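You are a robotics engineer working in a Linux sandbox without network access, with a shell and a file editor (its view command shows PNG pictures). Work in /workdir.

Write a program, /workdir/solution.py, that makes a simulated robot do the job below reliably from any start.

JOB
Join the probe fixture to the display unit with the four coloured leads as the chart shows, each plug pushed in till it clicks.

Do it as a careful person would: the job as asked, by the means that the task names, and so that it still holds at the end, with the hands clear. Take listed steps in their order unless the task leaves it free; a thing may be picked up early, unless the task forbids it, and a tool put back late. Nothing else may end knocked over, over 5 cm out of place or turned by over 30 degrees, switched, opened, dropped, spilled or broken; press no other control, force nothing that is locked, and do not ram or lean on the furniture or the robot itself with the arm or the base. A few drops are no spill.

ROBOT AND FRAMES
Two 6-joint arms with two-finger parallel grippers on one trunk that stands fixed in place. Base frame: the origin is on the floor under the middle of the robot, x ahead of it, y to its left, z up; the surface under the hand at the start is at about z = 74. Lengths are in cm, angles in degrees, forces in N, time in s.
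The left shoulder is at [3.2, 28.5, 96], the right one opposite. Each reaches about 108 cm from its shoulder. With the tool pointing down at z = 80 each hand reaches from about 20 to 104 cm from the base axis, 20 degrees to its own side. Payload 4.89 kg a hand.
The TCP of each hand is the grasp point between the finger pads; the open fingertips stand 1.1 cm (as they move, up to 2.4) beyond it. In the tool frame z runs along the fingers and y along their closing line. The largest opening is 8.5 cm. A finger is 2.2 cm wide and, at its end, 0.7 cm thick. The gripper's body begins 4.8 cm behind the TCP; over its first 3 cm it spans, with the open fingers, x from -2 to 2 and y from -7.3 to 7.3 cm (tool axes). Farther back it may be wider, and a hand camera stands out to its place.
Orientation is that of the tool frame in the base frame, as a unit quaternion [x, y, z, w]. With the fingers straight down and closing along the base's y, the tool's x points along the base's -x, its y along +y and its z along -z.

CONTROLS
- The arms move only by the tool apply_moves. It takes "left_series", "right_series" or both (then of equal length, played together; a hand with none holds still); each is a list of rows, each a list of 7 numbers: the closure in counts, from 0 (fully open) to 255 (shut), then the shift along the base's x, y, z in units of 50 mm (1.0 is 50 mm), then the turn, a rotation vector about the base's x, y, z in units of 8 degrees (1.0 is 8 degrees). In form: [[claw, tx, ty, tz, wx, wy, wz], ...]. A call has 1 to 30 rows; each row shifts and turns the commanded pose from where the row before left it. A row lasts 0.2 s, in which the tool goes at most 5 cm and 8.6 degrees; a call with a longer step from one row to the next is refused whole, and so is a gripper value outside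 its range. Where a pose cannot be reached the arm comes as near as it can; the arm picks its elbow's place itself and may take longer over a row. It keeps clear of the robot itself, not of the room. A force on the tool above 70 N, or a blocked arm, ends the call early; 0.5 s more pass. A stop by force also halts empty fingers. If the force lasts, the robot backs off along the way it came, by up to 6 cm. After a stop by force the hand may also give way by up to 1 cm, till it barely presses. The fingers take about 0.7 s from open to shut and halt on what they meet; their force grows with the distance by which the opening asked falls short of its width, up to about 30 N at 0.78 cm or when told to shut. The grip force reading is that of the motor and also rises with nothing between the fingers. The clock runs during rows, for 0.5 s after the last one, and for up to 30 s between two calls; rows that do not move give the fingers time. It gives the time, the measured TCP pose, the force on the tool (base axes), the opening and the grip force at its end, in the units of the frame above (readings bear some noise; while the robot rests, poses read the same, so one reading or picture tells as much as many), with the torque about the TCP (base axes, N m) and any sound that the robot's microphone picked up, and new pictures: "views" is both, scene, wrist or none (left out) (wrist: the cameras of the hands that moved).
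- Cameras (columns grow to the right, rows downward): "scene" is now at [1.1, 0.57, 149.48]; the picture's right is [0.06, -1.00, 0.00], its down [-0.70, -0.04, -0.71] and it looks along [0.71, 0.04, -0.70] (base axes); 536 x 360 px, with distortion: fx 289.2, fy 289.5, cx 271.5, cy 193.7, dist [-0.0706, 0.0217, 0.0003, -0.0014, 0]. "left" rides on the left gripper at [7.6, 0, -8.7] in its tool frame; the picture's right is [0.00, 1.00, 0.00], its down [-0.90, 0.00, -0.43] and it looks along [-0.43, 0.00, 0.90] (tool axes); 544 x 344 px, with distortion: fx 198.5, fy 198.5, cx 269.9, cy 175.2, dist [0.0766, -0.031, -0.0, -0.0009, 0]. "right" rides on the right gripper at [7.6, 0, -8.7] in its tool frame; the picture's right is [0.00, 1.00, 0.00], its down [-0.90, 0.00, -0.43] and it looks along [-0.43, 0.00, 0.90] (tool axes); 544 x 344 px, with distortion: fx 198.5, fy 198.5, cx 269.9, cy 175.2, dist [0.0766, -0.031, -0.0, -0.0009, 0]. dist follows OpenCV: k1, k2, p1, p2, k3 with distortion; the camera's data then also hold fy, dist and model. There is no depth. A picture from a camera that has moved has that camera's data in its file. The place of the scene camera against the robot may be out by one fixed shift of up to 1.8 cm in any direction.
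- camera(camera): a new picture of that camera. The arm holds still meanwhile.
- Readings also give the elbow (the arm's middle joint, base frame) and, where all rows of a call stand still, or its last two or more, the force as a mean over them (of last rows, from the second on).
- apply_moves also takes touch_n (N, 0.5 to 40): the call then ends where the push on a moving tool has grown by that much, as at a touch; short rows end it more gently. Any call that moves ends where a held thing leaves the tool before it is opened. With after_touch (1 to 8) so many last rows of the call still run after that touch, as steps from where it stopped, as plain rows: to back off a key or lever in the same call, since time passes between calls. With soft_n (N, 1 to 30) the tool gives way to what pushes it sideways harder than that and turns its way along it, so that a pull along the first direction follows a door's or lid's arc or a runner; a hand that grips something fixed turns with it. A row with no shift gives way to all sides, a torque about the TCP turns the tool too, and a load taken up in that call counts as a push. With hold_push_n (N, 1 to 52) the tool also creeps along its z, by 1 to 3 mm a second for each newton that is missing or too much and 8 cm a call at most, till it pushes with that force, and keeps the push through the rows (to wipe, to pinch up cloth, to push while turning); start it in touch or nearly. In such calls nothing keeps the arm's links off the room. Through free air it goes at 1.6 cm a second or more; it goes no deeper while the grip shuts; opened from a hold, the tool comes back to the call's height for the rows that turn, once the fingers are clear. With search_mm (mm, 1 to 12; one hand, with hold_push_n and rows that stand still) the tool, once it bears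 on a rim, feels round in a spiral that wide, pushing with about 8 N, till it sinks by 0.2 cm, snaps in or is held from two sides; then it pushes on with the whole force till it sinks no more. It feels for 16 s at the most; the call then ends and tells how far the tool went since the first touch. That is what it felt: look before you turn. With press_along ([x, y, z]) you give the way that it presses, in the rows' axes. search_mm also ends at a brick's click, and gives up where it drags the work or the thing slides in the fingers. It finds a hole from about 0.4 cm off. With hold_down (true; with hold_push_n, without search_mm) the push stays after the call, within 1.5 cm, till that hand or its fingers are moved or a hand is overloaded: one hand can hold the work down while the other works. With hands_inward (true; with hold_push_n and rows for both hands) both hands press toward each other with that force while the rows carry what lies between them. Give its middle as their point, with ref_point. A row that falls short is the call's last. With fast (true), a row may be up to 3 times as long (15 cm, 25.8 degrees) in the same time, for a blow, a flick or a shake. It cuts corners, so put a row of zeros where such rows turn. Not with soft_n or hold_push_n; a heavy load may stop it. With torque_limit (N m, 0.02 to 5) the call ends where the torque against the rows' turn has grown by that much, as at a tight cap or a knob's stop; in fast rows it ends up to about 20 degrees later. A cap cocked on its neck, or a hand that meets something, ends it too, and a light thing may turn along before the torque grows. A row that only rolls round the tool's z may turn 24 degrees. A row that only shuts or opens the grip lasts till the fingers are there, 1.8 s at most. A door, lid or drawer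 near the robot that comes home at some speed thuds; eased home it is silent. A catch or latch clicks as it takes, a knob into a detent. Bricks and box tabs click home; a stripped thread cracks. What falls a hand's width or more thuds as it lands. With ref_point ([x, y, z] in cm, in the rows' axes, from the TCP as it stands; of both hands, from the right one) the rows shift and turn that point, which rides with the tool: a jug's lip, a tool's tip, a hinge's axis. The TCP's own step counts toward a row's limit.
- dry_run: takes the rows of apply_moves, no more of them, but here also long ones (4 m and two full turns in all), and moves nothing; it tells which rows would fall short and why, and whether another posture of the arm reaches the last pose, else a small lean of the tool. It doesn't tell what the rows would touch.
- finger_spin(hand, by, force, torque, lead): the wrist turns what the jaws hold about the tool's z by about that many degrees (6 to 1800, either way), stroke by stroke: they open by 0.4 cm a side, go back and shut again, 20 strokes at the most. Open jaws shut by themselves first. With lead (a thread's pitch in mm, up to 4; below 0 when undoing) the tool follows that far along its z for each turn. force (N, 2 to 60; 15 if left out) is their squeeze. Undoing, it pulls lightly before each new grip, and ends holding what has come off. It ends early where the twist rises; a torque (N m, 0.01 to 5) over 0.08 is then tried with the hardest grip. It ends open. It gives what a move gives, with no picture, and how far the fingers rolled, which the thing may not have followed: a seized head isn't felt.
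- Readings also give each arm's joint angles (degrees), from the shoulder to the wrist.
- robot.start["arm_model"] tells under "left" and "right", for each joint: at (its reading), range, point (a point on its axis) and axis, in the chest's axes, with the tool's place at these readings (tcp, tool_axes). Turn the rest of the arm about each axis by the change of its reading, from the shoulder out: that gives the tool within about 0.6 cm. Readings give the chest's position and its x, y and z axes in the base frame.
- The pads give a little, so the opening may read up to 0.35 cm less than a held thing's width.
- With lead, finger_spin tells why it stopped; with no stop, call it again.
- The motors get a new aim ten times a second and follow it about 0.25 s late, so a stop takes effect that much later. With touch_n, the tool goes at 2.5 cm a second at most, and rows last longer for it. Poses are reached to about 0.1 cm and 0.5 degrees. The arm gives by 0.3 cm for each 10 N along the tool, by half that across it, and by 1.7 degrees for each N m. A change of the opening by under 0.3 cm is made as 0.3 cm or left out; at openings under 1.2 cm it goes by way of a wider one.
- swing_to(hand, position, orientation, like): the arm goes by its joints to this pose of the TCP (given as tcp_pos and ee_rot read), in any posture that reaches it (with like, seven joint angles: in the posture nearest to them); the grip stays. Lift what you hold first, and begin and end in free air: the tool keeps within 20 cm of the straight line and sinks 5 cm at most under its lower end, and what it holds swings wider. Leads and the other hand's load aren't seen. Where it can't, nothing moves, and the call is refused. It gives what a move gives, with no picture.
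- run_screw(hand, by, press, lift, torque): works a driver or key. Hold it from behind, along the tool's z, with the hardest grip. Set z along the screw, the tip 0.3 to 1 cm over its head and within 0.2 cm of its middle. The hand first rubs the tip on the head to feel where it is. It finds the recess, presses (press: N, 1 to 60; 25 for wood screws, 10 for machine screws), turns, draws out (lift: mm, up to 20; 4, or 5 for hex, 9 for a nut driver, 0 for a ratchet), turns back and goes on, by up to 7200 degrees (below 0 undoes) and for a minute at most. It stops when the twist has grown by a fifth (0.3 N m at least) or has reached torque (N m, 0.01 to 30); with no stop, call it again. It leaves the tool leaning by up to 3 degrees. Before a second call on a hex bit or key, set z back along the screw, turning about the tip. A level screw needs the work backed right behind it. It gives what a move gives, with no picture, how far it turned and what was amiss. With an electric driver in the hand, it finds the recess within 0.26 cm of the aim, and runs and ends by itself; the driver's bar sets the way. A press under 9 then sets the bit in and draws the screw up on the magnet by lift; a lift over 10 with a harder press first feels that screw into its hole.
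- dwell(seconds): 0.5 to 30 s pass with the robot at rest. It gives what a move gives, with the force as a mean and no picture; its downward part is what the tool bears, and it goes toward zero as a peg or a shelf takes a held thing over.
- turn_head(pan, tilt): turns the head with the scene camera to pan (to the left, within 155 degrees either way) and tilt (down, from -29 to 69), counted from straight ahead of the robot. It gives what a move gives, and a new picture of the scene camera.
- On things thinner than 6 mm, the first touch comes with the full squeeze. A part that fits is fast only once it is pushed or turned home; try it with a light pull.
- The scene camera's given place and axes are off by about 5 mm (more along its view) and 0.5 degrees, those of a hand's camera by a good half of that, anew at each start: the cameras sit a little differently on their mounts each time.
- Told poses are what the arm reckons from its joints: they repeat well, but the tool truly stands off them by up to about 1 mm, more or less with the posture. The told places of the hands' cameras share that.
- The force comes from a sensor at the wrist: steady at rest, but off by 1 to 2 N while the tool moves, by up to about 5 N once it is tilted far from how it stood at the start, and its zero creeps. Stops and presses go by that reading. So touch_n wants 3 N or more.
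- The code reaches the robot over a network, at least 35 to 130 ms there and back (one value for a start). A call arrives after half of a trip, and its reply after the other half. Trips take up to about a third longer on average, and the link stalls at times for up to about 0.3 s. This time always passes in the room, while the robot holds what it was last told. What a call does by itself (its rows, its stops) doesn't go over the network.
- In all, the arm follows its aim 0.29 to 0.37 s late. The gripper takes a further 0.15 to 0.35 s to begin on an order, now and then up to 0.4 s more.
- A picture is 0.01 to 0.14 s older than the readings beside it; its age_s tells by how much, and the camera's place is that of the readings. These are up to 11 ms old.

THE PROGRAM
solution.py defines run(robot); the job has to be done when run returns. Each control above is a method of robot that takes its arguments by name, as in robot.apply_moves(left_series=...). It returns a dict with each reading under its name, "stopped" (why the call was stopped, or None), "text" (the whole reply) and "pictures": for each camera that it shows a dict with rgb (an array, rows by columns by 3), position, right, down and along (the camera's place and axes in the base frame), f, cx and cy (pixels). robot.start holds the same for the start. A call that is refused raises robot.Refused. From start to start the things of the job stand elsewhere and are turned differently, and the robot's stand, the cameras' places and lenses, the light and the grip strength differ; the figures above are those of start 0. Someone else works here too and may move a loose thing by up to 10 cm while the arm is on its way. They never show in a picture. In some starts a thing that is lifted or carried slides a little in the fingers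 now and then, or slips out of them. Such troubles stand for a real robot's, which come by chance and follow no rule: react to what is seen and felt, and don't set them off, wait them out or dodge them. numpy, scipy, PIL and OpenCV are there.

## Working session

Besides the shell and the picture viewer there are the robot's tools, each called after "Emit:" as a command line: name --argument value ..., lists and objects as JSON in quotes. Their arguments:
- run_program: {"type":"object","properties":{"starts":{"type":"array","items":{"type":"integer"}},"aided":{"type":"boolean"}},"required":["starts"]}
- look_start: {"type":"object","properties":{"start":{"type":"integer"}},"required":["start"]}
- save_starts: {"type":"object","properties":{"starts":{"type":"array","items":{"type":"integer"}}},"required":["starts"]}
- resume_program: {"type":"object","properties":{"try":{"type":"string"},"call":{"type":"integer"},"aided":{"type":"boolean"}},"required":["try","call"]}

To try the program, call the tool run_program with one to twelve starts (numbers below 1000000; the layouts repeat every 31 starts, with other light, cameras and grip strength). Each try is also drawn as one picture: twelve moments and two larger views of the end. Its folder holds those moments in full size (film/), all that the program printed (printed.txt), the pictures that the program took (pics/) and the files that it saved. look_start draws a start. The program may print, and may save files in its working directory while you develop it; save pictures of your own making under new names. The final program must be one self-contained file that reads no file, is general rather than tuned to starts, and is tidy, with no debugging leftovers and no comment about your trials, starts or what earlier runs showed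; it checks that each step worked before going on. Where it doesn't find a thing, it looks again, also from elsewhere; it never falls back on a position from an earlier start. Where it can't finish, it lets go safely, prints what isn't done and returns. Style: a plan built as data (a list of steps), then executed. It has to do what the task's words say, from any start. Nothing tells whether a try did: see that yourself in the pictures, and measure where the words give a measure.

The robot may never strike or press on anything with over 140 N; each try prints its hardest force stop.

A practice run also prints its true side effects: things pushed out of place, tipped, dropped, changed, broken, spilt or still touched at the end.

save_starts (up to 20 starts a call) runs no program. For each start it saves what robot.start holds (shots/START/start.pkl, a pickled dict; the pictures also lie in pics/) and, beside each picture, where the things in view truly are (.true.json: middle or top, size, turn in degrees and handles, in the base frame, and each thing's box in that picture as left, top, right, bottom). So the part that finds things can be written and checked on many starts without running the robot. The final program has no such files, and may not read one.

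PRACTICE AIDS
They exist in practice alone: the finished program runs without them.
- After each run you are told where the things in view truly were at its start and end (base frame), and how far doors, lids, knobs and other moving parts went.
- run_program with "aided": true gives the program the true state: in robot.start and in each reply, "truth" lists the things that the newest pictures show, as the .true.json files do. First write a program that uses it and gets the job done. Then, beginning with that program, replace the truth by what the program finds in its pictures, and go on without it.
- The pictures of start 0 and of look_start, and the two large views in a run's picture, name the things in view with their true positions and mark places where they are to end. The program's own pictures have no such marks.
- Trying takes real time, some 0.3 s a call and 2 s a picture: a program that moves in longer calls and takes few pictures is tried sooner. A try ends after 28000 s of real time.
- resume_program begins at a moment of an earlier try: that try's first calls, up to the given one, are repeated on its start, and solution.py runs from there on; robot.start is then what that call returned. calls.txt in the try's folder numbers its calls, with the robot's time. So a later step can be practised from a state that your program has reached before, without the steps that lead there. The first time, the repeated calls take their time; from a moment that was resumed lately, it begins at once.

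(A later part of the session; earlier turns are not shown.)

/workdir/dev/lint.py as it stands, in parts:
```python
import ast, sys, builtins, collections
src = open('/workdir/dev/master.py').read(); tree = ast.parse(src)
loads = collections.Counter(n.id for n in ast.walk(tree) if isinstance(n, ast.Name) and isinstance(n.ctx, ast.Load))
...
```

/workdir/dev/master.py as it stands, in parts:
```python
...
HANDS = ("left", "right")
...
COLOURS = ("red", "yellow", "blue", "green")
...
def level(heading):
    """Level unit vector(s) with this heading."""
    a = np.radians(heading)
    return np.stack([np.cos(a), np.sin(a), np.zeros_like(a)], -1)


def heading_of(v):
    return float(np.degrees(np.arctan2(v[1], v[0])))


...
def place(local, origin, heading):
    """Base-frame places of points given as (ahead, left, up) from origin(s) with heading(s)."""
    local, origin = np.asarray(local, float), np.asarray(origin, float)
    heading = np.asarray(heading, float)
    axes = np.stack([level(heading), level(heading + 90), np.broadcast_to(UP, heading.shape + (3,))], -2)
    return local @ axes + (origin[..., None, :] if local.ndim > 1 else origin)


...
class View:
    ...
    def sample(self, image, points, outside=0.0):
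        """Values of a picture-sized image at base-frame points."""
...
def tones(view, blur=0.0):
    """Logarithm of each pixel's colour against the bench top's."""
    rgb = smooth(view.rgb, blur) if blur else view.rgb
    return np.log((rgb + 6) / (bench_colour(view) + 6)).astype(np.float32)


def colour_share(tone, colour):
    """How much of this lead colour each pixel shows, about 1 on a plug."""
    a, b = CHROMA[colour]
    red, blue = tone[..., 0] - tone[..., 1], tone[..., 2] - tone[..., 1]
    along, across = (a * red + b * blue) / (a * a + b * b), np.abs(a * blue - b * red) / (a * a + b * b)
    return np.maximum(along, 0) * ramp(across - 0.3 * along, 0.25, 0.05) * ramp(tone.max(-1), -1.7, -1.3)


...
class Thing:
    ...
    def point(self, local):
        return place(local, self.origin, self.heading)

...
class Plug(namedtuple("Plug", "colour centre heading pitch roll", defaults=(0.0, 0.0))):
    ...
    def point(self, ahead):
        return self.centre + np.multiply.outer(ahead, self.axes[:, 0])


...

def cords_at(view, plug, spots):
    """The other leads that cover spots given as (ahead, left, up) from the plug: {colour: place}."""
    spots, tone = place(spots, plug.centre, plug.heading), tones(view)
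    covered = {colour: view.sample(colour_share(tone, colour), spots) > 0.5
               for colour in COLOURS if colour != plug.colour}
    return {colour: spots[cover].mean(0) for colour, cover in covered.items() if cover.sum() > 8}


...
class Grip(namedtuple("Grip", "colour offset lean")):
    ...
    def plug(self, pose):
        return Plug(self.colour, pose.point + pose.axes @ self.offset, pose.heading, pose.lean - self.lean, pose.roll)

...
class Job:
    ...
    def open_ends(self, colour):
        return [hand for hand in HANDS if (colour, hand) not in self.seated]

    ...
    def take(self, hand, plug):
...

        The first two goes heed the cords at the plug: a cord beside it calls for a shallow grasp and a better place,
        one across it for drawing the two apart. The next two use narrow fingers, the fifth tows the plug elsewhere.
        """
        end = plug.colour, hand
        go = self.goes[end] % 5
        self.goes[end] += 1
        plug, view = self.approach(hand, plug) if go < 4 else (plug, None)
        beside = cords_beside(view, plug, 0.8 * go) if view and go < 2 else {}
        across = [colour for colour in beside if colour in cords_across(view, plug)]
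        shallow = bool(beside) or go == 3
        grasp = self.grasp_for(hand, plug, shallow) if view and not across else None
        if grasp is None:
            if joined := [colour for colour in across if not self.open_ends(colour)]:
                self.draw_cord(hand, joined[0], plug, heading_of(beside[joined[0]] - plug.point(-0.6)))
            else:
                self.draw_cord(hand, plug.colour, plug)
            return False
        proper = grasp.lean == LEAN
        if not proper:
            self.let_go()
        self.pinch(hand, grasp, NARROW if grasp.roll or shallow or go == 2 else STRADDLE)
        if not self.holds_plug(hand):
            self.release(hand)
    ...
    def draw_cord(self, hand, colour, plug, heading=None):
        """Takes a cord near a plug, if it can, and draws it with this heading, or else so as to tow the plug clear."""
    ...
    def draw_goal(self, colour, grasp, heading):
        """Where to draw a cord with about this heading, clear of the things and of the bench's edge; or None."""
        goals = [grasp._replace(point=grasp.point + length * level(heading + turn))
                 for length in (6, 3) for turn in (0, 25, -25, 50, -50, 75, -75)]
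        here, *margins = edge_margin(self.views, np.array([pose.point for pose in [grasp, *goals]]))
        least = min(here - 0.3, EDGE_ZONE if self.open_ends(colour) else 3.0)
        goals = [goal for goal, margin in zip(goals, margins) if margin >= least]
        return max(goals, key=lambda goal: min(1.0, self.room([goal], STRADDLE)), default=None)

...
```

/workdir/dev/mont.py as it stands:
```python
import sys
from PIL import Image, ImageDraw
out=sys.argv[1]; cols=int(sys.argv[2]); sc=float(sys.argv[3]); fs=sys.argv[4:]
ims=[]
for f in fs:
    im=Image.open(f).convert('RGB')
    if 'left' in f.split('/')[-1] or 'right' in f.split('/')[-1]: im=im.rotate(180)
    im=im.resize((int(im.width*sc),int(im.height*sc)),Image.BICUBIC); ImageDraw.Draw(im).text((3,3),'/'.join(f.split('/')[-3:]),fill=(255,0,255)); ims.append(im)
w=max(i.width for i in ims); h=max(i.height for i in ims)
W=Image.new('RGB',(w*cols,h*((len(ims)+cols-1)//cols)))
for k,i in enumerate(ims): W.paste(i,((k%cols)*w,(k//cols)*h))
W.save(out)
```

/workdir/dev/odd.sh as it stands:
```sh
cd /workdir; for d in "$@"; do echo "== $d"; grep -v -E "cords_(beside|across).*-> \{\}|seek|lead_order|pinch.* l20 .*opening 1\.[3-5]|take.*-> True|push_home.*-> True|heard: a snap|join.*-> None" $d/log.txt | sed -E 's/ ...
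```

```bash
cd /workdir; cat dev/trace.py; sh dev/odd.sh runs/023_start28; cat dev/pic.py; cat dev/verify.sh; ls runs/023_start28 | head; cat runs/023_start28/printed.txt
```

```text
import functools, pickle
_T = [lambda: '']; LIMIT = 1500
def _f(x):
    if isinstance(x, Pose): return 'Pose(%s h%.0f l%.0f r%.0f)' % (np.round(x.point, 2), x.heading, x.lean, x.roll)
    if isinstance(x, Plug): return 'Plug(%s %s h%.0f)' % (x.colour, np.round(x.centre[:2], 1), x.heading)
    if isinstance(x, (float, np.floating)): return '%.2f' % x
    if isinstance(x, np.ndarray): return np.array2string(np.round(x.astype(float), 2), suppress_small=True, max_line_width=200)
    if isinstance(x, dict): return '{' + ', '.join(f'{k}: {_f(v)}' for k, v in x.items()) + '}'
    if isinstance(x, (list, tuple)): return '[' + ', '.join(map(_f, x)) + ']'
    if isinstance(x, (View, Job)): return '.'
    return str(x)
def note(*a):
    with open('log.txt', 'a') as o: o.write('%s %s\n' % (_T[0](), ' '.join(map(_f, a))))
class Spy:
    def __init__(s, robot):
        s.r, s.start, s.t, s.n, s.last_truth = robot, robot.start, robot.start.get('t', 0), 0, []
        _T[0] = lambda: '%5.1f #%d' % (s.t, s.n)
    def __getattr__(s, name):
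        if name == 'Refused': return s.r.Refused
        def call(**a):
            if s.t > LIMIT: raise TimeoutError
            r = getattr(s.r, name)(**a)
            s.t = r.get('t', s.t); s.n += 1
            if r.get('truth'): s.last_truth = r['truth']
            for l in r.get('text', '').split('\n'):
                if l.startswith(('heard', 'stopped')) and 'as much as was asked' not in l or 'out of reach' in l: note('   |', l[:160])
            return r
        return call
def _traced(owner, name):
    fn = owner[name] if isinstance(owner, dict) else getattr(owner, name, None)
    if fn is None: return
    @functools.wraps(fn)
    def w(*a, **k):
        try: r = fn(*a, **k)
        except Trouble as e:
            note(name, *a, 'TROUBLE', e); raise
        extra = ['opening', a[0].hands.opening(a[1]), 'dz', a[0].hands.pose(a[1]).point[2] - a[2].point[2]] if name == 'pinch' else []
        note(name, *a, '->', r, *extra)
        return r
    if isinstance(owner, dict): owner[name] = w
    else: setattr(owner, name, w)
for _n in 'lead_order seek take pinch draw_cord tow free_spot push_home join cord_grasp draw_goal lift_out'.split(): _traced(Job, _n)
for _n in ('cords_beside', 'cord_across'):
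    if _n in globals(): _traced(globals(), _n)
_run = run
def run(robot):
    try: _run(Spy(robot))
    except TimeoutError: print('TIME')
== runs/023_start28
 90.3 #75 | heard: snap
126.2 #91 | heard: snap
183.2 #126 | heard: snap
218.3 #142 | heard: snap
245.0 #163 cords_beside Plug(red [ 59.5 -19.8] h-103) 0.00 -> {blue: [ 58.24 -19.61 74.45], green: [ 59.67 -18.37 74.45]}
252.5 #169 cord_grasp right blue Plug(red [ 59.5 -19.8] h-103) 12 -> Pose([ 62.68 -21.42 74.3 ] h-20 l0 r0)
252.5 #169 draw_goal blue Pose([ 62.68 -21.42 74.3 ] h-20 l0 r0) -164.55 -> Pose([ 56.9 -23.02 74.3 ] h-20 l0 r0)
259.8 #173 pinch right Pose([ 62.68 -21.42 74.3 ] h-20 l0 r0) 2.80 -> None opening 0.26 dz 0.01
264.8 #176 draw_cord right blue Plug(red [ 59.5 -19.8] h-103) -164.55 -> None
264.8 #176 take right Plug(red [ 59.3 -20.1] h-107) -> False
281.4 #191 cords_beside Plug(red [ 59.3 -19.8] h-107) 0.80 -> {blue: [ 58.41 -18.1 74.45], green: [ 59.92 -18.22 74.45]}
288.8 #197 cord_grasp right blue Plug(red [ 59.3 -19.8] h-107) 12 -> Pose([ 62.75 -21.42 74.3 ] h-20 l0 r0)
288.8 #197 draw_goal blue Pose([ 62.75 -21.42 74.3 ] h-20 l0 r0) 134.35 -> Pose([ 58.56 -17.13 74.3 ] h-20 l0 r0)
295.9 #201 pinch right Pose([ 62.75 -21.42 74.3 ] h-20 l0 r0) 2.80 -> None opening 0.26 dz 0.02
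301.3 #204 draw_cord right blue Plug(red [ 59.3 -19.8] h-107) 134.35 -> None
301.3 #204 take right Plug(red [ 59.2 -20.1] h-107) -> False
354.7 #233 | heard: snap
389.5 #250 push_home right Pose([ 75.16 -10.35 78.55] h-0 l22 r0) -> False
401.2 #256 push_home right Pose([ 75.16 -10.35 78.33] h-0 l22 r0) -> False
413.0 #262 push_home right Pose([ 75.16 -10.35 78.77] h-0 l22 r0) -> False
421.1 #267 join red TROUBLE the red plug has slid in the fingers
421.1 #267 free_spot right 0.00 -> Pose([ 69.2 -10.07 75.32] h-0 l22 r0)
452.7 #290 cords_beside Plug(red [ 68.8 -12.3] h21) 0.00 -> {green: [ 68.47 -13.73 74.44]}
460.2 #294 pinch right Pose([ 68.77 -12.34 74.78] h21 l0 r0) 2.20 -> None opening 1.39 dz 0.04
460.2 #294 free_spot right 0.06 -> Pose([ 64.78 -18.27 74.93] h21 l-0 r0)
471.6 #298 take right Plug(red [ 69.1 -12.2] h17) -> False
511.9 #322 | heard: snap
573.5 #356 | heard: snap
607.8 #372 | heard: snap
import sys,glob,os
def pic(run,call):
    calls=[l.split() for l in open(f'/workdir/runs/{run}/calls.txt')]
    cams=[int(c[0]) for c in calls if c[-1] in('camera','turn_head')]
    files=sorted((f for f in glob.glob(f'/workdir/runs/{run}/pics/*.png') if not os.path.basename(f).startswith('000')),key=lambda f:int(os.path.basename(f).split('_')[0]))
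    return files[cams.index(call)]
if __name__=='__main__': print(*[pic(sys.argv[1],int(c)) for c in sys.argv[2:]])
cd /workdir; out=$1; shift; fs=""
for d in "$@"; do
  c=$(ls $d/pics/*_right.png | sed -n 8p); l=$(ls $d/pics/*_left.png | tail -1); r=$(ls $d/pics/*_right.png | tail -1)
  fs="$fs $c $l $r"
done
python dev/mont.py $out 3 1.0 $fs
calls.txt
film
film.png
log.txt
pics
printed.txt
solution.py
join red: the red plug has slid in the fingers
All four leads are plugged in as the chart shows.
```

```bash
cd /workdir; wc -l runs/023_start28/log.txt; cut -c1-190 runs/023_start28/log.txt | sed -n 1,400p | grep -n -i -E "take|draw|pinch|lay|line_up|push|Trouble|join" | sed -n 1,120p
```

```text
83 runs/023_start28/log.txt
4: 51.3 #58 pinch . left Pose([55.44 24.43 74.75] h85 l20 r0) 2.80 -> None opening 1.49 dz -0.08
5: 51.3 #58 take . left Plug(green [55.3 24.8] h87) -> True
7: 60.8 #65 pinch . right Pose([ 53.89 -33.4   74.75] h-98 l20 r0) 2.80 -> None opening 1.52 dz 0.02
8: 60.8 #65 take . right Plug(green [ 53.9 -34. ] h-97) -> True
10: 90.3 #75 push_home . left Pose([83.8   2.13 77.93] h17 l20 r-24) -> True
12:126.2 #91 push_home . right Pose([ 75.06 -14.89  78.06] h-0 l20 r0) -> True
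13:139.0 #97 join . green -> None
16:150.3 #109 pinch . left Pose([74.   15.44 74.75] h81 l20 r0) 2.80 -> None opening 1.39 dz -0.03
17:150.3 #109 take . left Plug(blue [73.9 15.8] h80) -> True
19:159.7 #116 pinch . right Pose([ 64.56 -41.96  74.75] h-99 l20 r0) 2.80 -> None opening 1.39 dz -0.00
20:159.7 #116 take . right Plug(blue [ 64.5 -42.6] h-97) -> True
22:183.2 #126 push_home . left Pose([82.51  6.47 78.02] h17 l20 r0) -> True
24:218.3 #142 push_home . right Pose([ 75.16 -19.48  78.08] h-0 l20 r-12) -> True
25:229.6 #148 join . blue -> None
28:240.9 #160 pinch . left Pose([70.85 37.45 74.75] h82 l20 r0) 2.80 -> None opening 1.39 dz 0.06
29:240.9 #160 take . left Plug(red [70.8 38.1] h80) -> True
32:252.5 #169 draw_goal . blue Pose([ 62.68 -21.42  74.3 ] h-20 l0 r0) -164.55 -> Pose([ 56.9  -23.02  74.3 ] h-20 l0 r0)
33:259.8 #173 pinch . right Pose([ 62.68 -21.42  74.3 ] h-20 l0 r0) 2.80 -> None opening 0.26 dz 0.01
34:264.8 #176 draw_cord . right blue Plug(red [ 59.5 -19.8] h-103) -164.55 -> None
35:264.8 #176 take . right Plug(red [ 59.3 -20.1] h-107) -> False
38:277.4 #188 pinch . left Pose([70.95 37.42 74.75] h84 l20 r0) 2.80 -> None opening 1.39 dz 0.05
39:277.4 #188 take . left Plug(red [70.8 38. ] h80) -> True
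42:288.8 #197 draw_goal . blue Pose([ 62.75 -21.42  74.3 ] h-20 l0 r0) 134.35 -> Pose([ 58.56 -17.13  74.3 ] h-20 l0 r0)
43:295.9 #201 pinch . right Pose([ 62.75 -21.42  74.3 ] h-20 l0 r0) 2.80 -> None opening 0.26 dz 0.02
44:301.3 #204 draw_cord . right blue Plug(red [ 59.3 -19.8] h-107) 134.35 -> None
45:301.3 #204 take . right Plug(red [ 59.2 -20.1] h-107) -> False
48:314.1 #216 pinch . left Pose([71.01 37.43 74.75] h84 l20 r0) 2.80 -> None opening 1.39 dz 0.10
49:314.1 #216 take . left Plug(red [70.8 37.8] h83) -> True
50:323.9 #223 pinch . right Pose([ 59.3  -19.37  74.75] h-107 l20 r0) 2.20 -> None opening 1.45 dz 0.44
51:323.9 #223 take . right Plug(red [ 59.2 -20. ] h-107) -> True
53:354.7 #233 push_home . left Pose([79.81 15.29 78.14] h17 l21 r0) -> True
54:389.5 #250 push_home . right Pose([ 75.16 -10.35  78.55] h-0 l22 r0) -> False
55:401.2 #256 push_home . right Pose([ 75.16 -10.35  78.33] h-0 l22 r0) -> False
56:413.0 #262 push_home . right Pose([ 75.16 -10.35  78.77] h-0 l22 r0) -> False
57:421.1 #267 join . red TROUBLE the red plug has slid in the fingers
62:460.2 #294 pinch . right Pose([ 68.77 -12.34  74.78] h21 l0 r0) 2.20 -> None opening 1.39 dz 0.04
64:471.6 #298 take . right Plug(red [ 69.1 -12.2] h17) -> False
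67:482.2 #309 pinch . right Pose([ 67.46 -19.09  74.75] h-2 l20 r0) 2.80 -> None opening 1.39 dz -0.02
68:482.2 #309 take . right Plug(red [ 68.2 -18.9] h-3) -> True
70:511.9 #322 push_home . right Pose([ 75.03 -10.42  78.06] h-0 l21 r0) -> True
71:523.6 #327 join . red -> None
74:534.7 #339 pinch . left Pose([62.67 32.44 74.75] h80 l20 r0) 2.80 -> None opening 1.39 dz -0.04
75:534.7 #339 take . left Plug(yellow [62.5 33. ] h80) -> True
77:544.1 #346 pinch . right Pose([ 50.53 -24.01  74.75] h-104 l20 r0) 2.80 -> None opening 1.39 dz 0.03
78:544.1 #346 take . right Plug(yellow [ 50.5 -24.6] h-104) -> True
80:573.5 #356 push_home . left Pose([81.12 10.9  77.97] h17 l21 r0) -> True
82:607.8 #372 push_home . right Pose([75.12 -5.79 78.09] h-0 l22 r0) -> True
83:619.0 #378 join . yellow -> None
```

```bash
cd /workdir; python dev/mont.py v/s28.png 3 1.2 $(python dev/pic.py 023_start28 163 191); grep -n camera runs/023_start28/calls.txt | awk '$1+0>150 && $1+0<300' | tr '\n' ';'
```

```text
151:151 231.5 s camera;156:156 235.1 s camera;163:163 245.0 s camera;168:168 252.6 s camera;178:178 268.1 s camera;179:179 268.1 s camera;184:184 271.8 s camera;191:191 281.4 s camera;196:196 288.9 s camera;206:206 304.8 s camera;207:207 304.8 s camera;212:212 308.5 s camera;219:219 318.1 s camera;226:226 340.2 s camera;229:229 347.0 s camera;239:239 367.3 s camera;245:245 379.8 s camera;265:265 416.6 s camera;274:274 434.5 s camera;276:276 438.9 s camera;279:279 445.1 s camera;282:282 448.6 s camera;283:283 448.6 s camera;285:285 450.0 s camera;286:286 450.1 s camera;290:290 452.8 s camera;
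```

```bash
cd /workdir; python dev/mont.py v/s28.png 3 1.1 $(python dev/pic.py 023_start28 163 168 191 196 219 245 265 290 285)
```

```text
(no output)
```

View /workdir/v/s28.png

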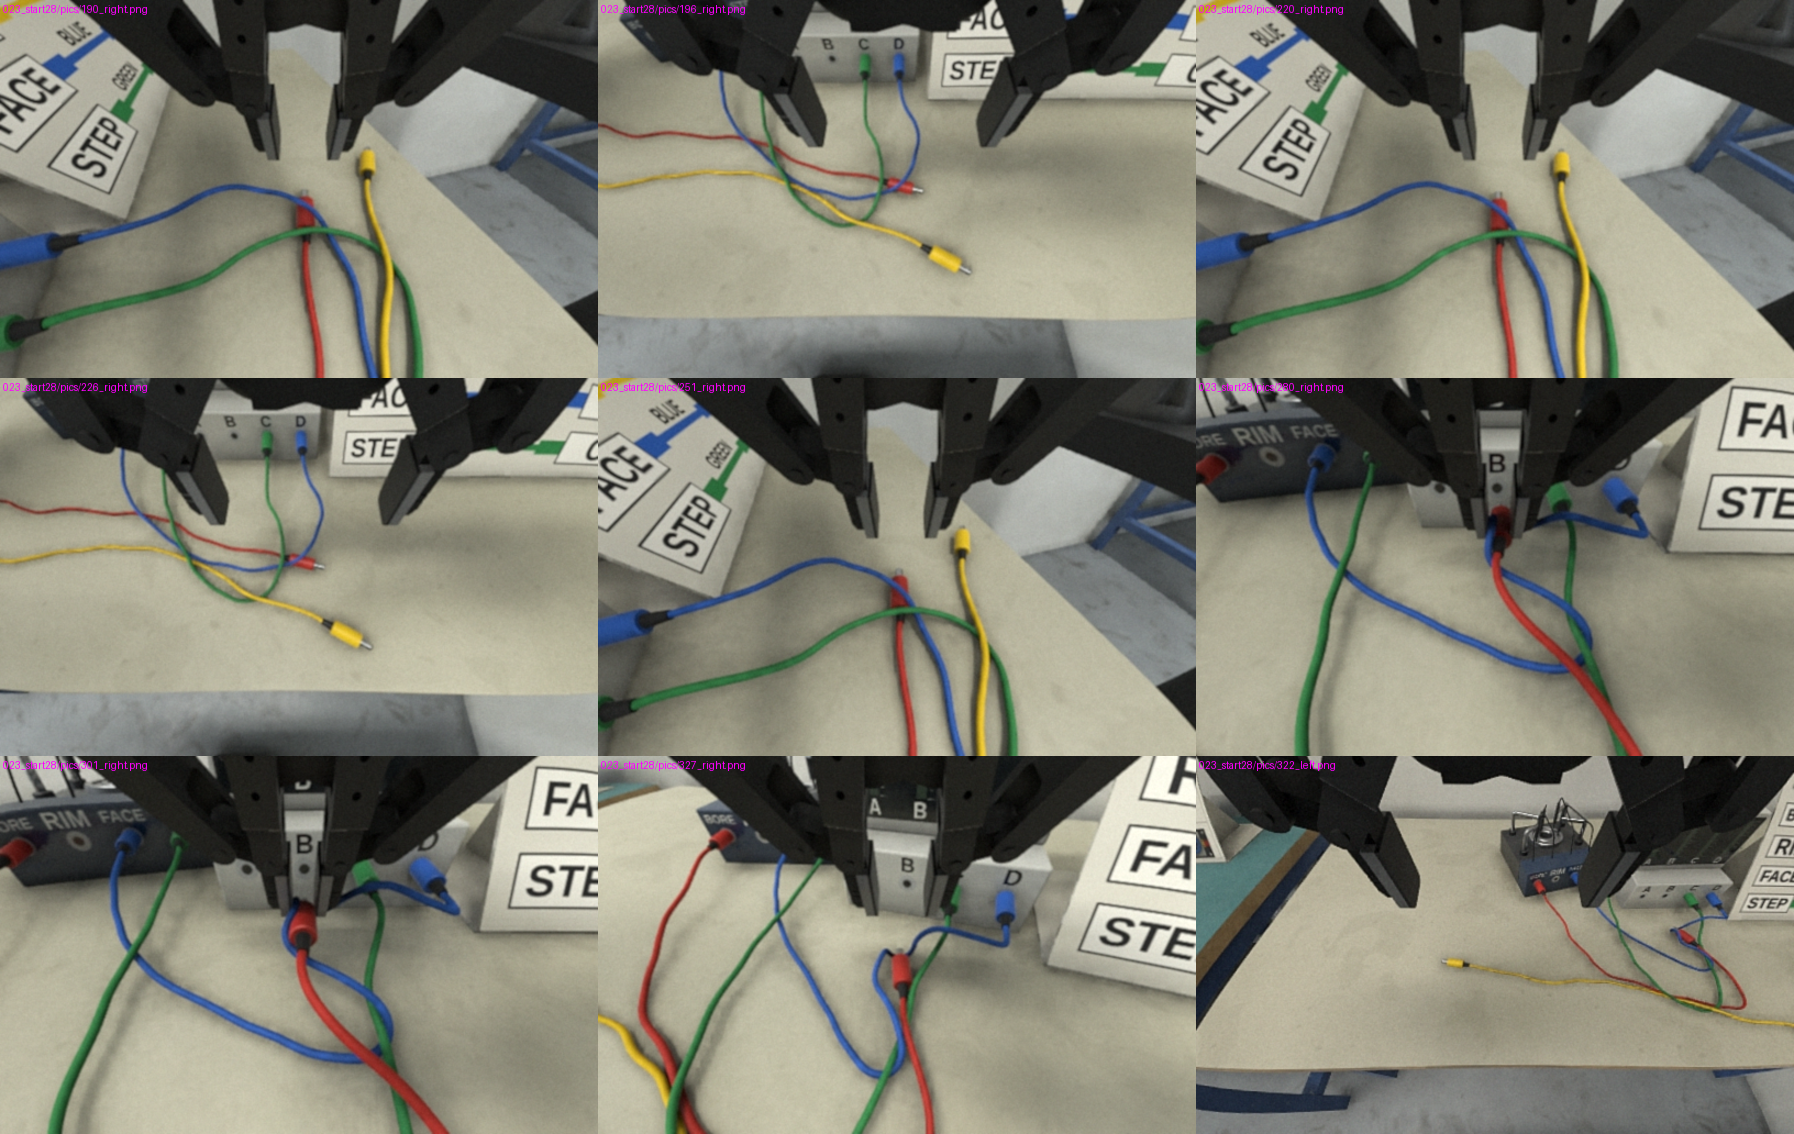

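```bash
cd /workdir; cp dev/master.py dev/v2.py; python - <<'EOF'
s=open('dev/master.py').read()
def rep(a,b):
    global s
    assert s.count(a)==1,(s.count(a),a)
    s=s.replace(a,b)
rep('''            if joined := [colour for colour in across if not self.open_ends(colour)]:
                self.draw_cord(hand, joined[0], plug, heading_of(beside[joined[0]] - plug.point(-0.6)))
''','''            joined = [colour for colour in across if not self.open_ends(colour)]
            if joined and go == 0:
                self.draw_cord(hand, joined[0], plug, plug.heading)
''')
rep('''        """Where to draw a cord with about this heading, clear of the things and of the bench's edge; or None."""
        goals = [grasp._replace(point=grasp.point + length * level(heading + turn))
                 for length in (6, 3) for turn in (0, 25, -25, 50, -50, 75, -75)]
''','''        """Where to draw a cord with about this heading: slack, clear of the things and of the bench's edge; or None."""
        goals = [grasp._replace(point=grasp.point + length * level(heading + turn))
                 for length in (6, 3) for turn in (0, 25, -25, 50, -50, 75, -75)]
        for socket in [self.socket(colour, hand) for hand in HANDS if (colour, hand) in self.seated]:
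            reach = max(np.linalg.norm(grasp.point - socket) + 1, 0) if np.linalg.norm(grasp.point - socket) < 20 else np.inf
            goals = [goal for goal in goals if np.linalg.norm(goal.point - socket) < reach]
''')
rep('''            reach = max(np.linalg.norm(grasp.point - socket) + 1, 0) if np.linalg.norm(grasp.point - socket) < 20 else np.inf
            goals = [goal for goal in goals if np.linalg.norm(goal.point - socket) < reach]
''','''            if (span := np.linalg.norm(grasp.point - socket)) < 20:
                goals = [goal for goal in goals if np.linalg.norm(goal.point - socket) < span + 1]
''')
rep('''def cords_at(view, plug, spots):
    """The other leads that cover spots given as (ahead, left, up) from the plug: {colour: place}."""
    spots, tone = place(spots, plug.centre, plug.heading), tones(view)
    covered = {colour: view.sample(colour_share(tone, colour), spots) > 0.5
               for colour in COLOURS if colour != plug.colour}
    return {colour: spots[cover].mean(0) for colour, cover in covered.items() if cover.sum() > 8}
''','''def cords_at(view, plug, spots):
    """The colours of the other leads that cover spots given as (ahead, left, up) from the plug."""
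    spots, tone = place(spots, plug.centre, plug.heading), tones(view)
    return [colour for colour in COLOURS
            if colour != plug.colour and np.sum(view.sample(colour_share(tone, colour), spots) > 0.5) > 8]
''')
rep("if view and go < 2 else {}","if view and go < 2 else []")
open('dev/master.py','w').write(s)
EOF
python dev/lint.py; awk 'length>120{print FILENAME": "FNR}' dev/master.py; cat dev/master.py dev/trace.py > solution.py; python -c "import solution"
```

```text
unused top ['run']
```

Emit:
run_program --starts '[28]'

```text
start 28: the program ran to its end; ended at 503 s after 307 calls; force stops 0; side effects: none; picture: runs/024_start28/film.png
truly, at the start (base frame, cm): red lead middle [66.9, 8.7, 74.3]; red plug middle [71.1, 37.9, 74.7], turned -8.0 degrees; red plug middle [62.6, -20.5, 74.7], turned -8.0 degrees; yellow lead middle [57.5, 3.7, 74.4]; yellow plug middle [62.7, 32.7, 74.7], turned 169.0 degrees; yellow plug middle [50.8, -24.8, 74.7], turned -16.0 degrees; blue lead middle [69.0, -13.2, 74.3]; blue plug middle [74.0, 16.0, 74.7], turned 171.0 degrees; blue plug middle [64.6, -42.4, 74.7], turned -9.0 degrees; green lead middle [53.6, -4.5, 74.3]; green plug middle [55.4, 24.9, 74.7], turned 175.0 degrees; green plug middle [53.9, -33.8, 74.7], turned -8.0 degrees
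truly, at the end (base frame, cm): red lead middle [65.0, 1.4, 75.5]; red plug middle [80.3, 15.5, 78.0], turned -72.0 degrees; red plug middle [75.6, -10.4, 78.0], turned -90.0 degrees; yellow lead middle [63.9, 1.4, 75.7]; yellow plug middle [81.6, 11.1, 77.9], turned 103.0 degrees; yellow plug middle [75.6, -5.7, 78.0], turned 93.0 degrees; blue lead middle [66.1, -8.8, 75.7]; blue plug middle [82.9, 6.7, 78.0], turned 104.0 degrees; blue plug middle [75.8, -19.6, 78.0], turned 92.0 degrees; green lead middle [68.1, -10.3, 78.6]; green plug middle [84.2, 2.2, 78.0], turned -72.0 degrees; green plug middle [75.6, -14.9, 78.0], turned 93.0 degrees; wiring chart middle [82.7, -44.9, 87.3], turned -91.0 degrees; display unit middle [83.6, -12.5, 83.2], turned -89.0 degrees
All four leads are plugged in as the chart shows.
```

```bash
cd /workdir; cp dev/final_v1.py solution.py; sh dev/odd.sh runs/024_start28; grep -n camera runs/024_start28/calls.txt | awk '$1+0>150 && $1+0<240' | tr '\n' ';'
```

```text
== runs/024_start28
 44.9 #54 cords_beside Plug(green [55.3 24.8] h85) 0.00 -> []
 54.3 #61 cords_beside Plug(green [ 53.8 -33.8] h-98) 0.00 -> []
 89.7 #75 | heard: snap
127.0 #91 | heard: snap
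144.8 #105 cords_beside Plug(blue [73.9 15.8] h81) 0.00 -> []
154.3 #112 cords_beside Plug(blue [ 64.5 -42.3] h-99) 0.00 -> []
183.3 #126 | heard: snap
218.4 #142 | heard: snap
235.4 #155 cords_beside Plug(red [70.8 37.8] h82) 0.00 -> []
245.2 #162 cords_beside Plug(red [ 57.6 -19.4] h-110) 0.00 -> [blue, green]
252.9 #168 cord_grasp right green Plug(red [ 57.6 -19.4] h-110) 12 -> Pose([ 62.65 -18.57 74.3 ] h10 l0 r0)
252.9 #168 draw_goal green Pose([ 62.65 -18.57 74.3 ] h10 l0 r0) -110.00 -> Pose([ 65.65 -23.76 74.3 ] h10 l0 r0)
260.7 #172 pinch right Pose([ 62.65 -18.57 74.3 ] h10 l0 r0) 2.80 -> None opening 0.26 dz -0.01
269.6 #176 draw_cord right green Plug(red [ 57.6 -19.4] h-110) -110.00 -> None
269.6 #176 take right Plug(red [ 57.8 -18.8] h-114) -> False
276.4 #184 cords_beside Plug(red [71.1 37.9] h82) 0.00 -> []
286.0 #191 cords_beside Plug(red [ 58.2 -19. ] h-111) 0.80 -> [yellow, blue, green]
295.1 #197 pinch right Pose([ 58.18 -18.98 74.78] h-111 l0 r0) 2.20 -> None opening 0.33 dz 0.87
299.3 #200 take right Plug(red [ 58.5 -19.2] h-107) -> False
306.9 #208 cords_beside Plug(red [70.8 37.8] h82) 0.00 -> []
353.2 #229 | heard: snap
384.8 #244 | heard: snap
401.5 #258 cords_beside Plug(yellow [61.1 25.6] h80) 0.00 -> []
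411.9 #265 cords_beside Plug(yellow [ 52.9 -28.8] h-135) 0.00 -> []
445.1 #279 | heard: snap
479.4 #295 | heard: snap
155:155 235.4 s camera;162:162 245.2 s camera;167:167 253.0 s camera;178:178 272.8 s camera;179:179 272.9 s camera;184:184 276.5 s camera;191:191 286.1 s camera;202:202 303.3 s camera;203:203 303.3 s camera;208:208 306.9 s camera;215:215 316.6 s camera;222:222 338.8 s camera;225:225 345.6 s camera;234:234 364.3 s camera;
```

```bash
cd /workdir; python dev/mont.py v/s28.png 3 1.1 $(python dev/pic.py 024_start28 162 167 191 203 215 234); sed -n 28,60p runs/024_start28/log.txt | cut -c1-200
```

```text
240.9 #159 pinch . left Pose([70.71 37.4  74.75] h82 l20 r0) 2.80 -> None opening 1.39 dz 0.04
240.9 #159 take . left Plug(red [70.7 38. ] h80) -> True
245.2 #162 cords_beside . Plug(red [ 57.6 -19.4] h-110) 0.00 -> [blue, green]
252.9 #168 cord_grasp . right green Plug(red [ 57.6 -19.4] h-110) 12 -> Pose([ 62.65 -18.57  74.3 ] h10 l0 r0)
252.9 #168 draw_goal . green Pose([ 62.65 -18.57  74.3 ] h10 l0 r0) -110.00 -> Pose([ 65.65 -23.76  74.3 ] h10 l0 r0)
260.7 #172 pinch . right Pose([ 62.65 -18.57  74.3 ] h10 l0 r0) 2.80 -> None opening 0.26 dz -0.01
269.6 #176 draw_cord . right green Plug(red [ 57.6 -19.4] h-110) -110.00 -> None
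269.6 #176 take . right Plug(red [ 57.8 -18.8] h-114) -> False
272.8 #179 seek . red -> {left: Plug(red [71.  38.1] h80), right: Plug(red [ 58.5 -19.2] h-107)}
276.4 #184 cords_beside . Plug(red [71.1 37.9] h82) 0.00 -> []
282.0 #188 pinch . left Pose([71.07 37.46 74.75] h82 l20 r0) 2.80 -> None opening 1.49 dz -0.01
282.0 #188 take . left Plug(red [71.  38.1] h80) -> True
286.0 #191 cords_beside . Plug(red [ 58.2 -19. ] h-111) 0.80 -> [yellow, blue, green]
295.1 #197 pinch . right Pose([ 58.18 -18.98  74.78] h-111 l0 r0) 2.20 -> None opening 0.33 dz 0.87
299.3 #200 take . right Plug(red [ 58.5 -19.2] h-107) -> False
303.2 #203 seek . red -> {left: Plug(red [70.7 38. ] h80), right: Plug(red [ 59.3 -19.7] h-100)}
306.9 #208 cords_beside . Plug(red [70.8 37.8] h82) 0.00 -> []
312.7 #212 pinch . left Pose([70.7  37.39 74.75] h82 l20 r0) 2.80 -> None opening 1.39 dz -0.08
312.7 #212 take . left Plug(red [70.7 38. ] h80) -> True
322.5 #219 pinch . right Pose([ 58.94 -19.21  74.75] h-102 l20 r0) 2.20 -> None opening 1.39 dz 0.31
322.5 #219 take . right Plug(red [ 59.3 -19.7] h-100) -> True
353.2 #229    | heard: snap
353.2 #229 push_home . left Pose([79.78 15.33 77.9 ] h17 l20 r0) -> True
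384.8 #244    | heard: snap
384.8 #244 push_home . right Pose([ 75.06 -10.44  78.37] h-0 l22 r0) -> True
395.8 #250 join . red -> None
397.8 #253 seek . yellow -> {left: Plug(yellow [61.1 25.9] h77), right: Plug(yellow [ 53.  -28.9] h-133)}
401.5 #258 cords_beside . Plug(yellow [61.1 25.6] h80) 0.00 -> []
407.1 #262 pinch . left Pose([61.03 25.21 74.75] h80 l20 r0) 2.80 -> None opening 1.39 dz -0.02
407.1 #262 take . left Plug(yellow [61.1 25.9] h77) -> True
411.9 #265 cords_beside . Plug(yellow [ 52.9 -28.8] h-135) 0.00 -> []
417.7 #269 pinch . right Pose([ 53.22 -28.51  74.75] h-135 l20 r0) 2.80 -> None opening 1.39 dz -0.08
417.7 #269 take . right Plug(yellow [ 53.  -28.9] h-133) -> True
```

View /workdir/v/s28.png

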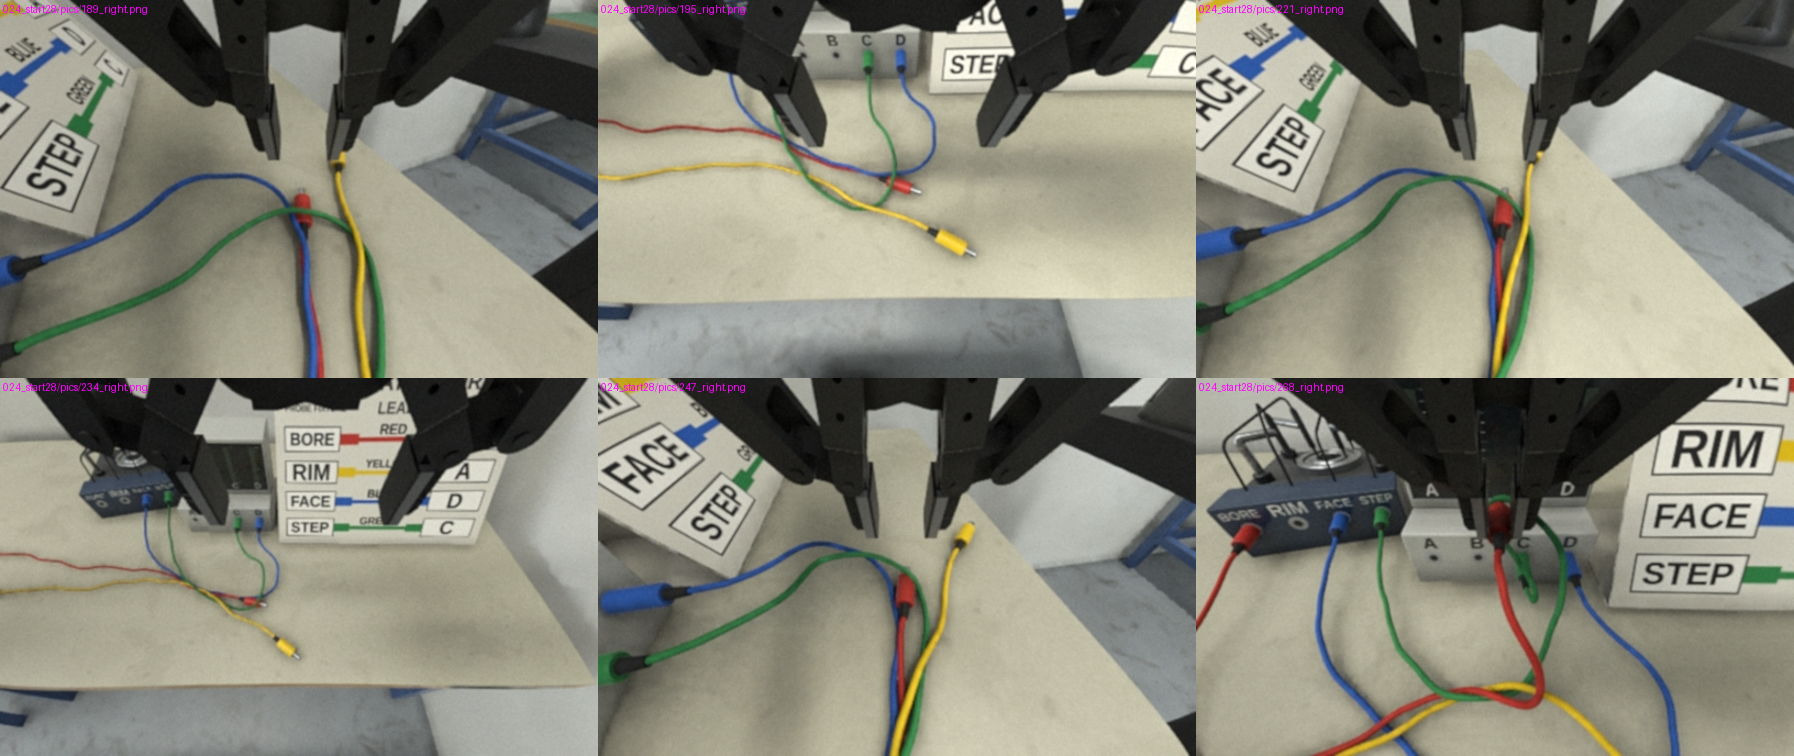

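```bash
cd /workdir; grep -n camera runs/024_start28/calls.txt | awk '$1+0>230' | tr '\n' ';'; ls runs/024_start28/pics/*_right.png | tail -12
```

```text
234:234 364.3 s camera;240:240 376.9 s camera;252:252 397.9 s camera;253:253 397.9 s camera;258:258 401.6 s camera;265:265 411.9 s camera;272:272 431.8 s camera;275:275 437.3 s camera;285:285 457.6 s camera;291:291 471.7 s camera;302:302 493.5 s camera;305:305 499.6 s camera;runs/024_start28/pics/195_right.png
runs/024_start28/pics/208_right.png
runs/024_start28/pics/221_right.png
runs/024_start28/pics/234_right.png
runs/024_start28/pics/247_right.png
runs/024_start28/pics/268_right.png
runs/024_start28/pics/275_right.png
runs/024_start28/pics/289_right.png
runs/024_start28/pics/301_right.png
runs/024_start28/pics/323_right.png
runs/024_start28/pics/330_right.png
runs/024_start28/pics/345_right.png
```

```bash
cd /workdir; python dev/mont.py v/s28.png 2 1.6 $(python dev/pic.py 024_start28 240 253 291 305)
```

```text
(no output)
```

View /workdir/v/s28.png

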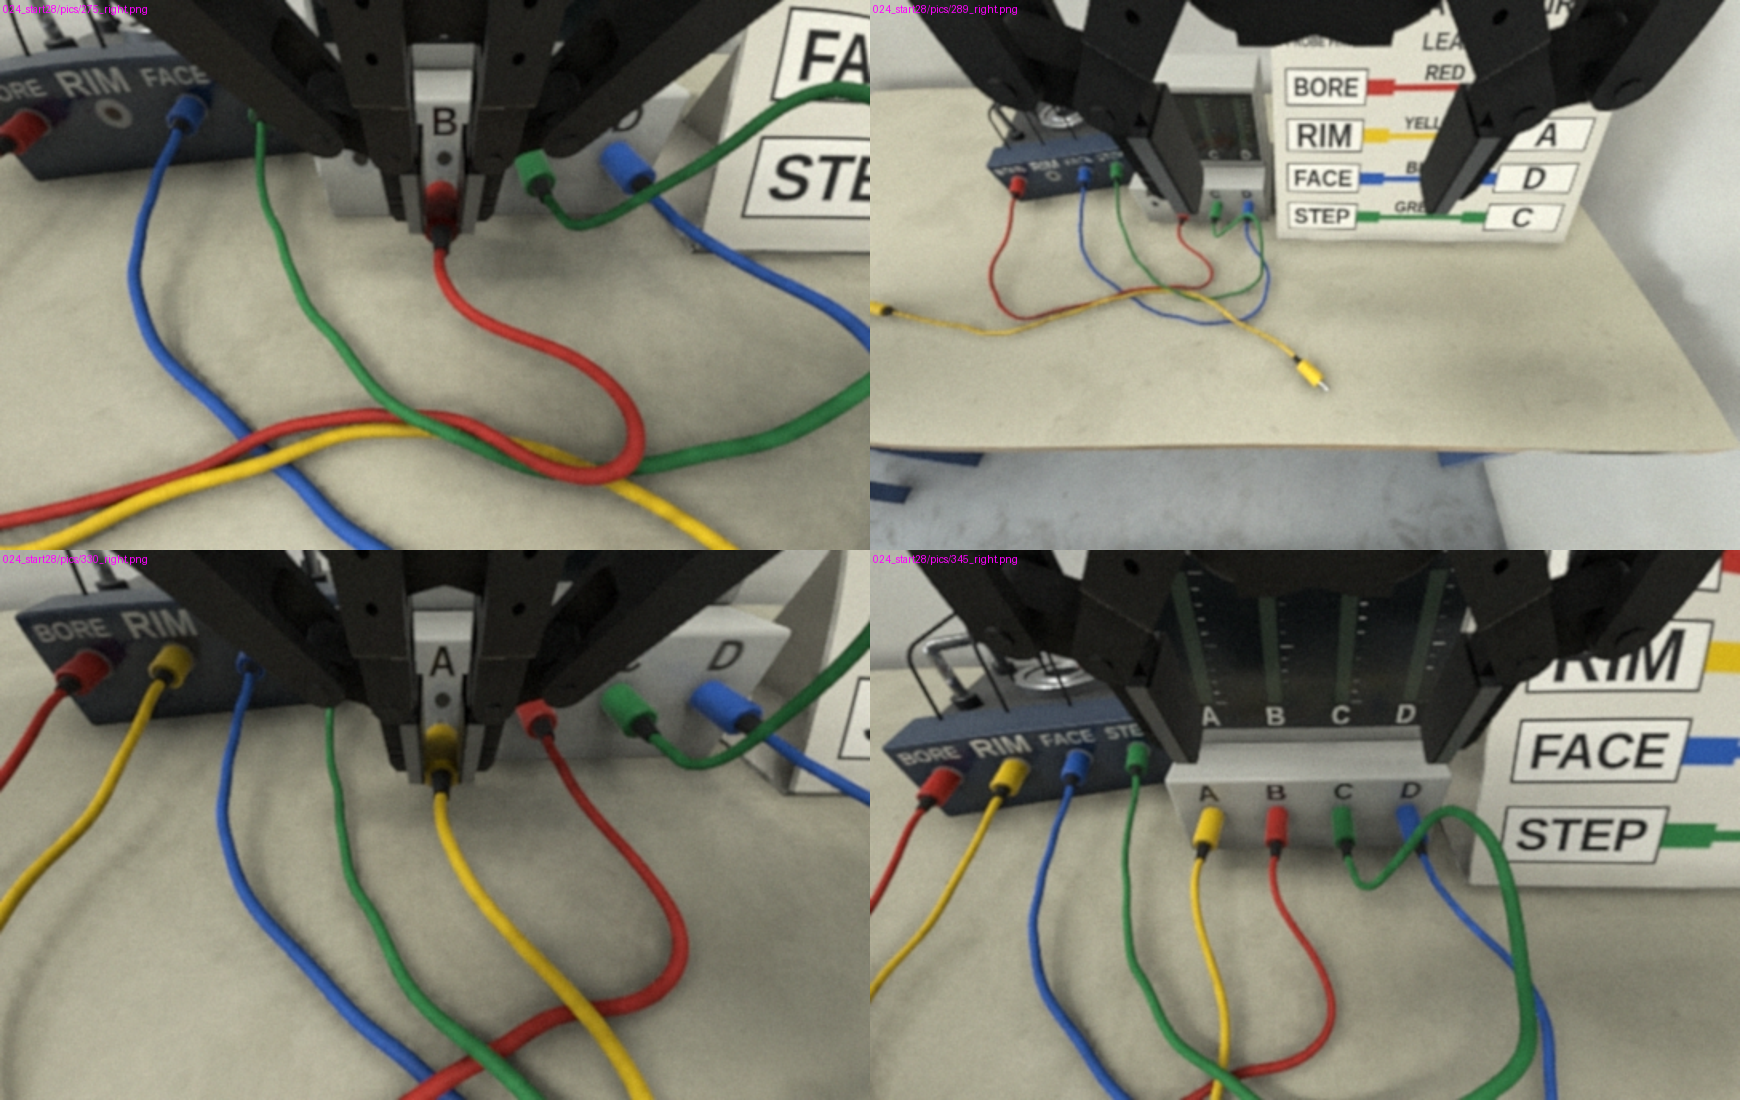

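```bash
cd /workdir; cp dev/master.py dev/v3.py; cp dev/master.py solution.py; python -c "import solution"; grep -n -i -E "open\(|pickle|truth|start [0-9]|trial|debug" solution.py
```

```text
598:            trial = varied(y)
599:            cover = 0.5 - 0.5 * np.tanh((outline_distance(view, trial, BARREL, pixels) - y[5]) / (2 * softness))
601:                cover *= 0.5 + 0.5 * np.tanh((outline_distance(view, trial, RELIEF, pixels) + y[5]) / (2 * softness))
```

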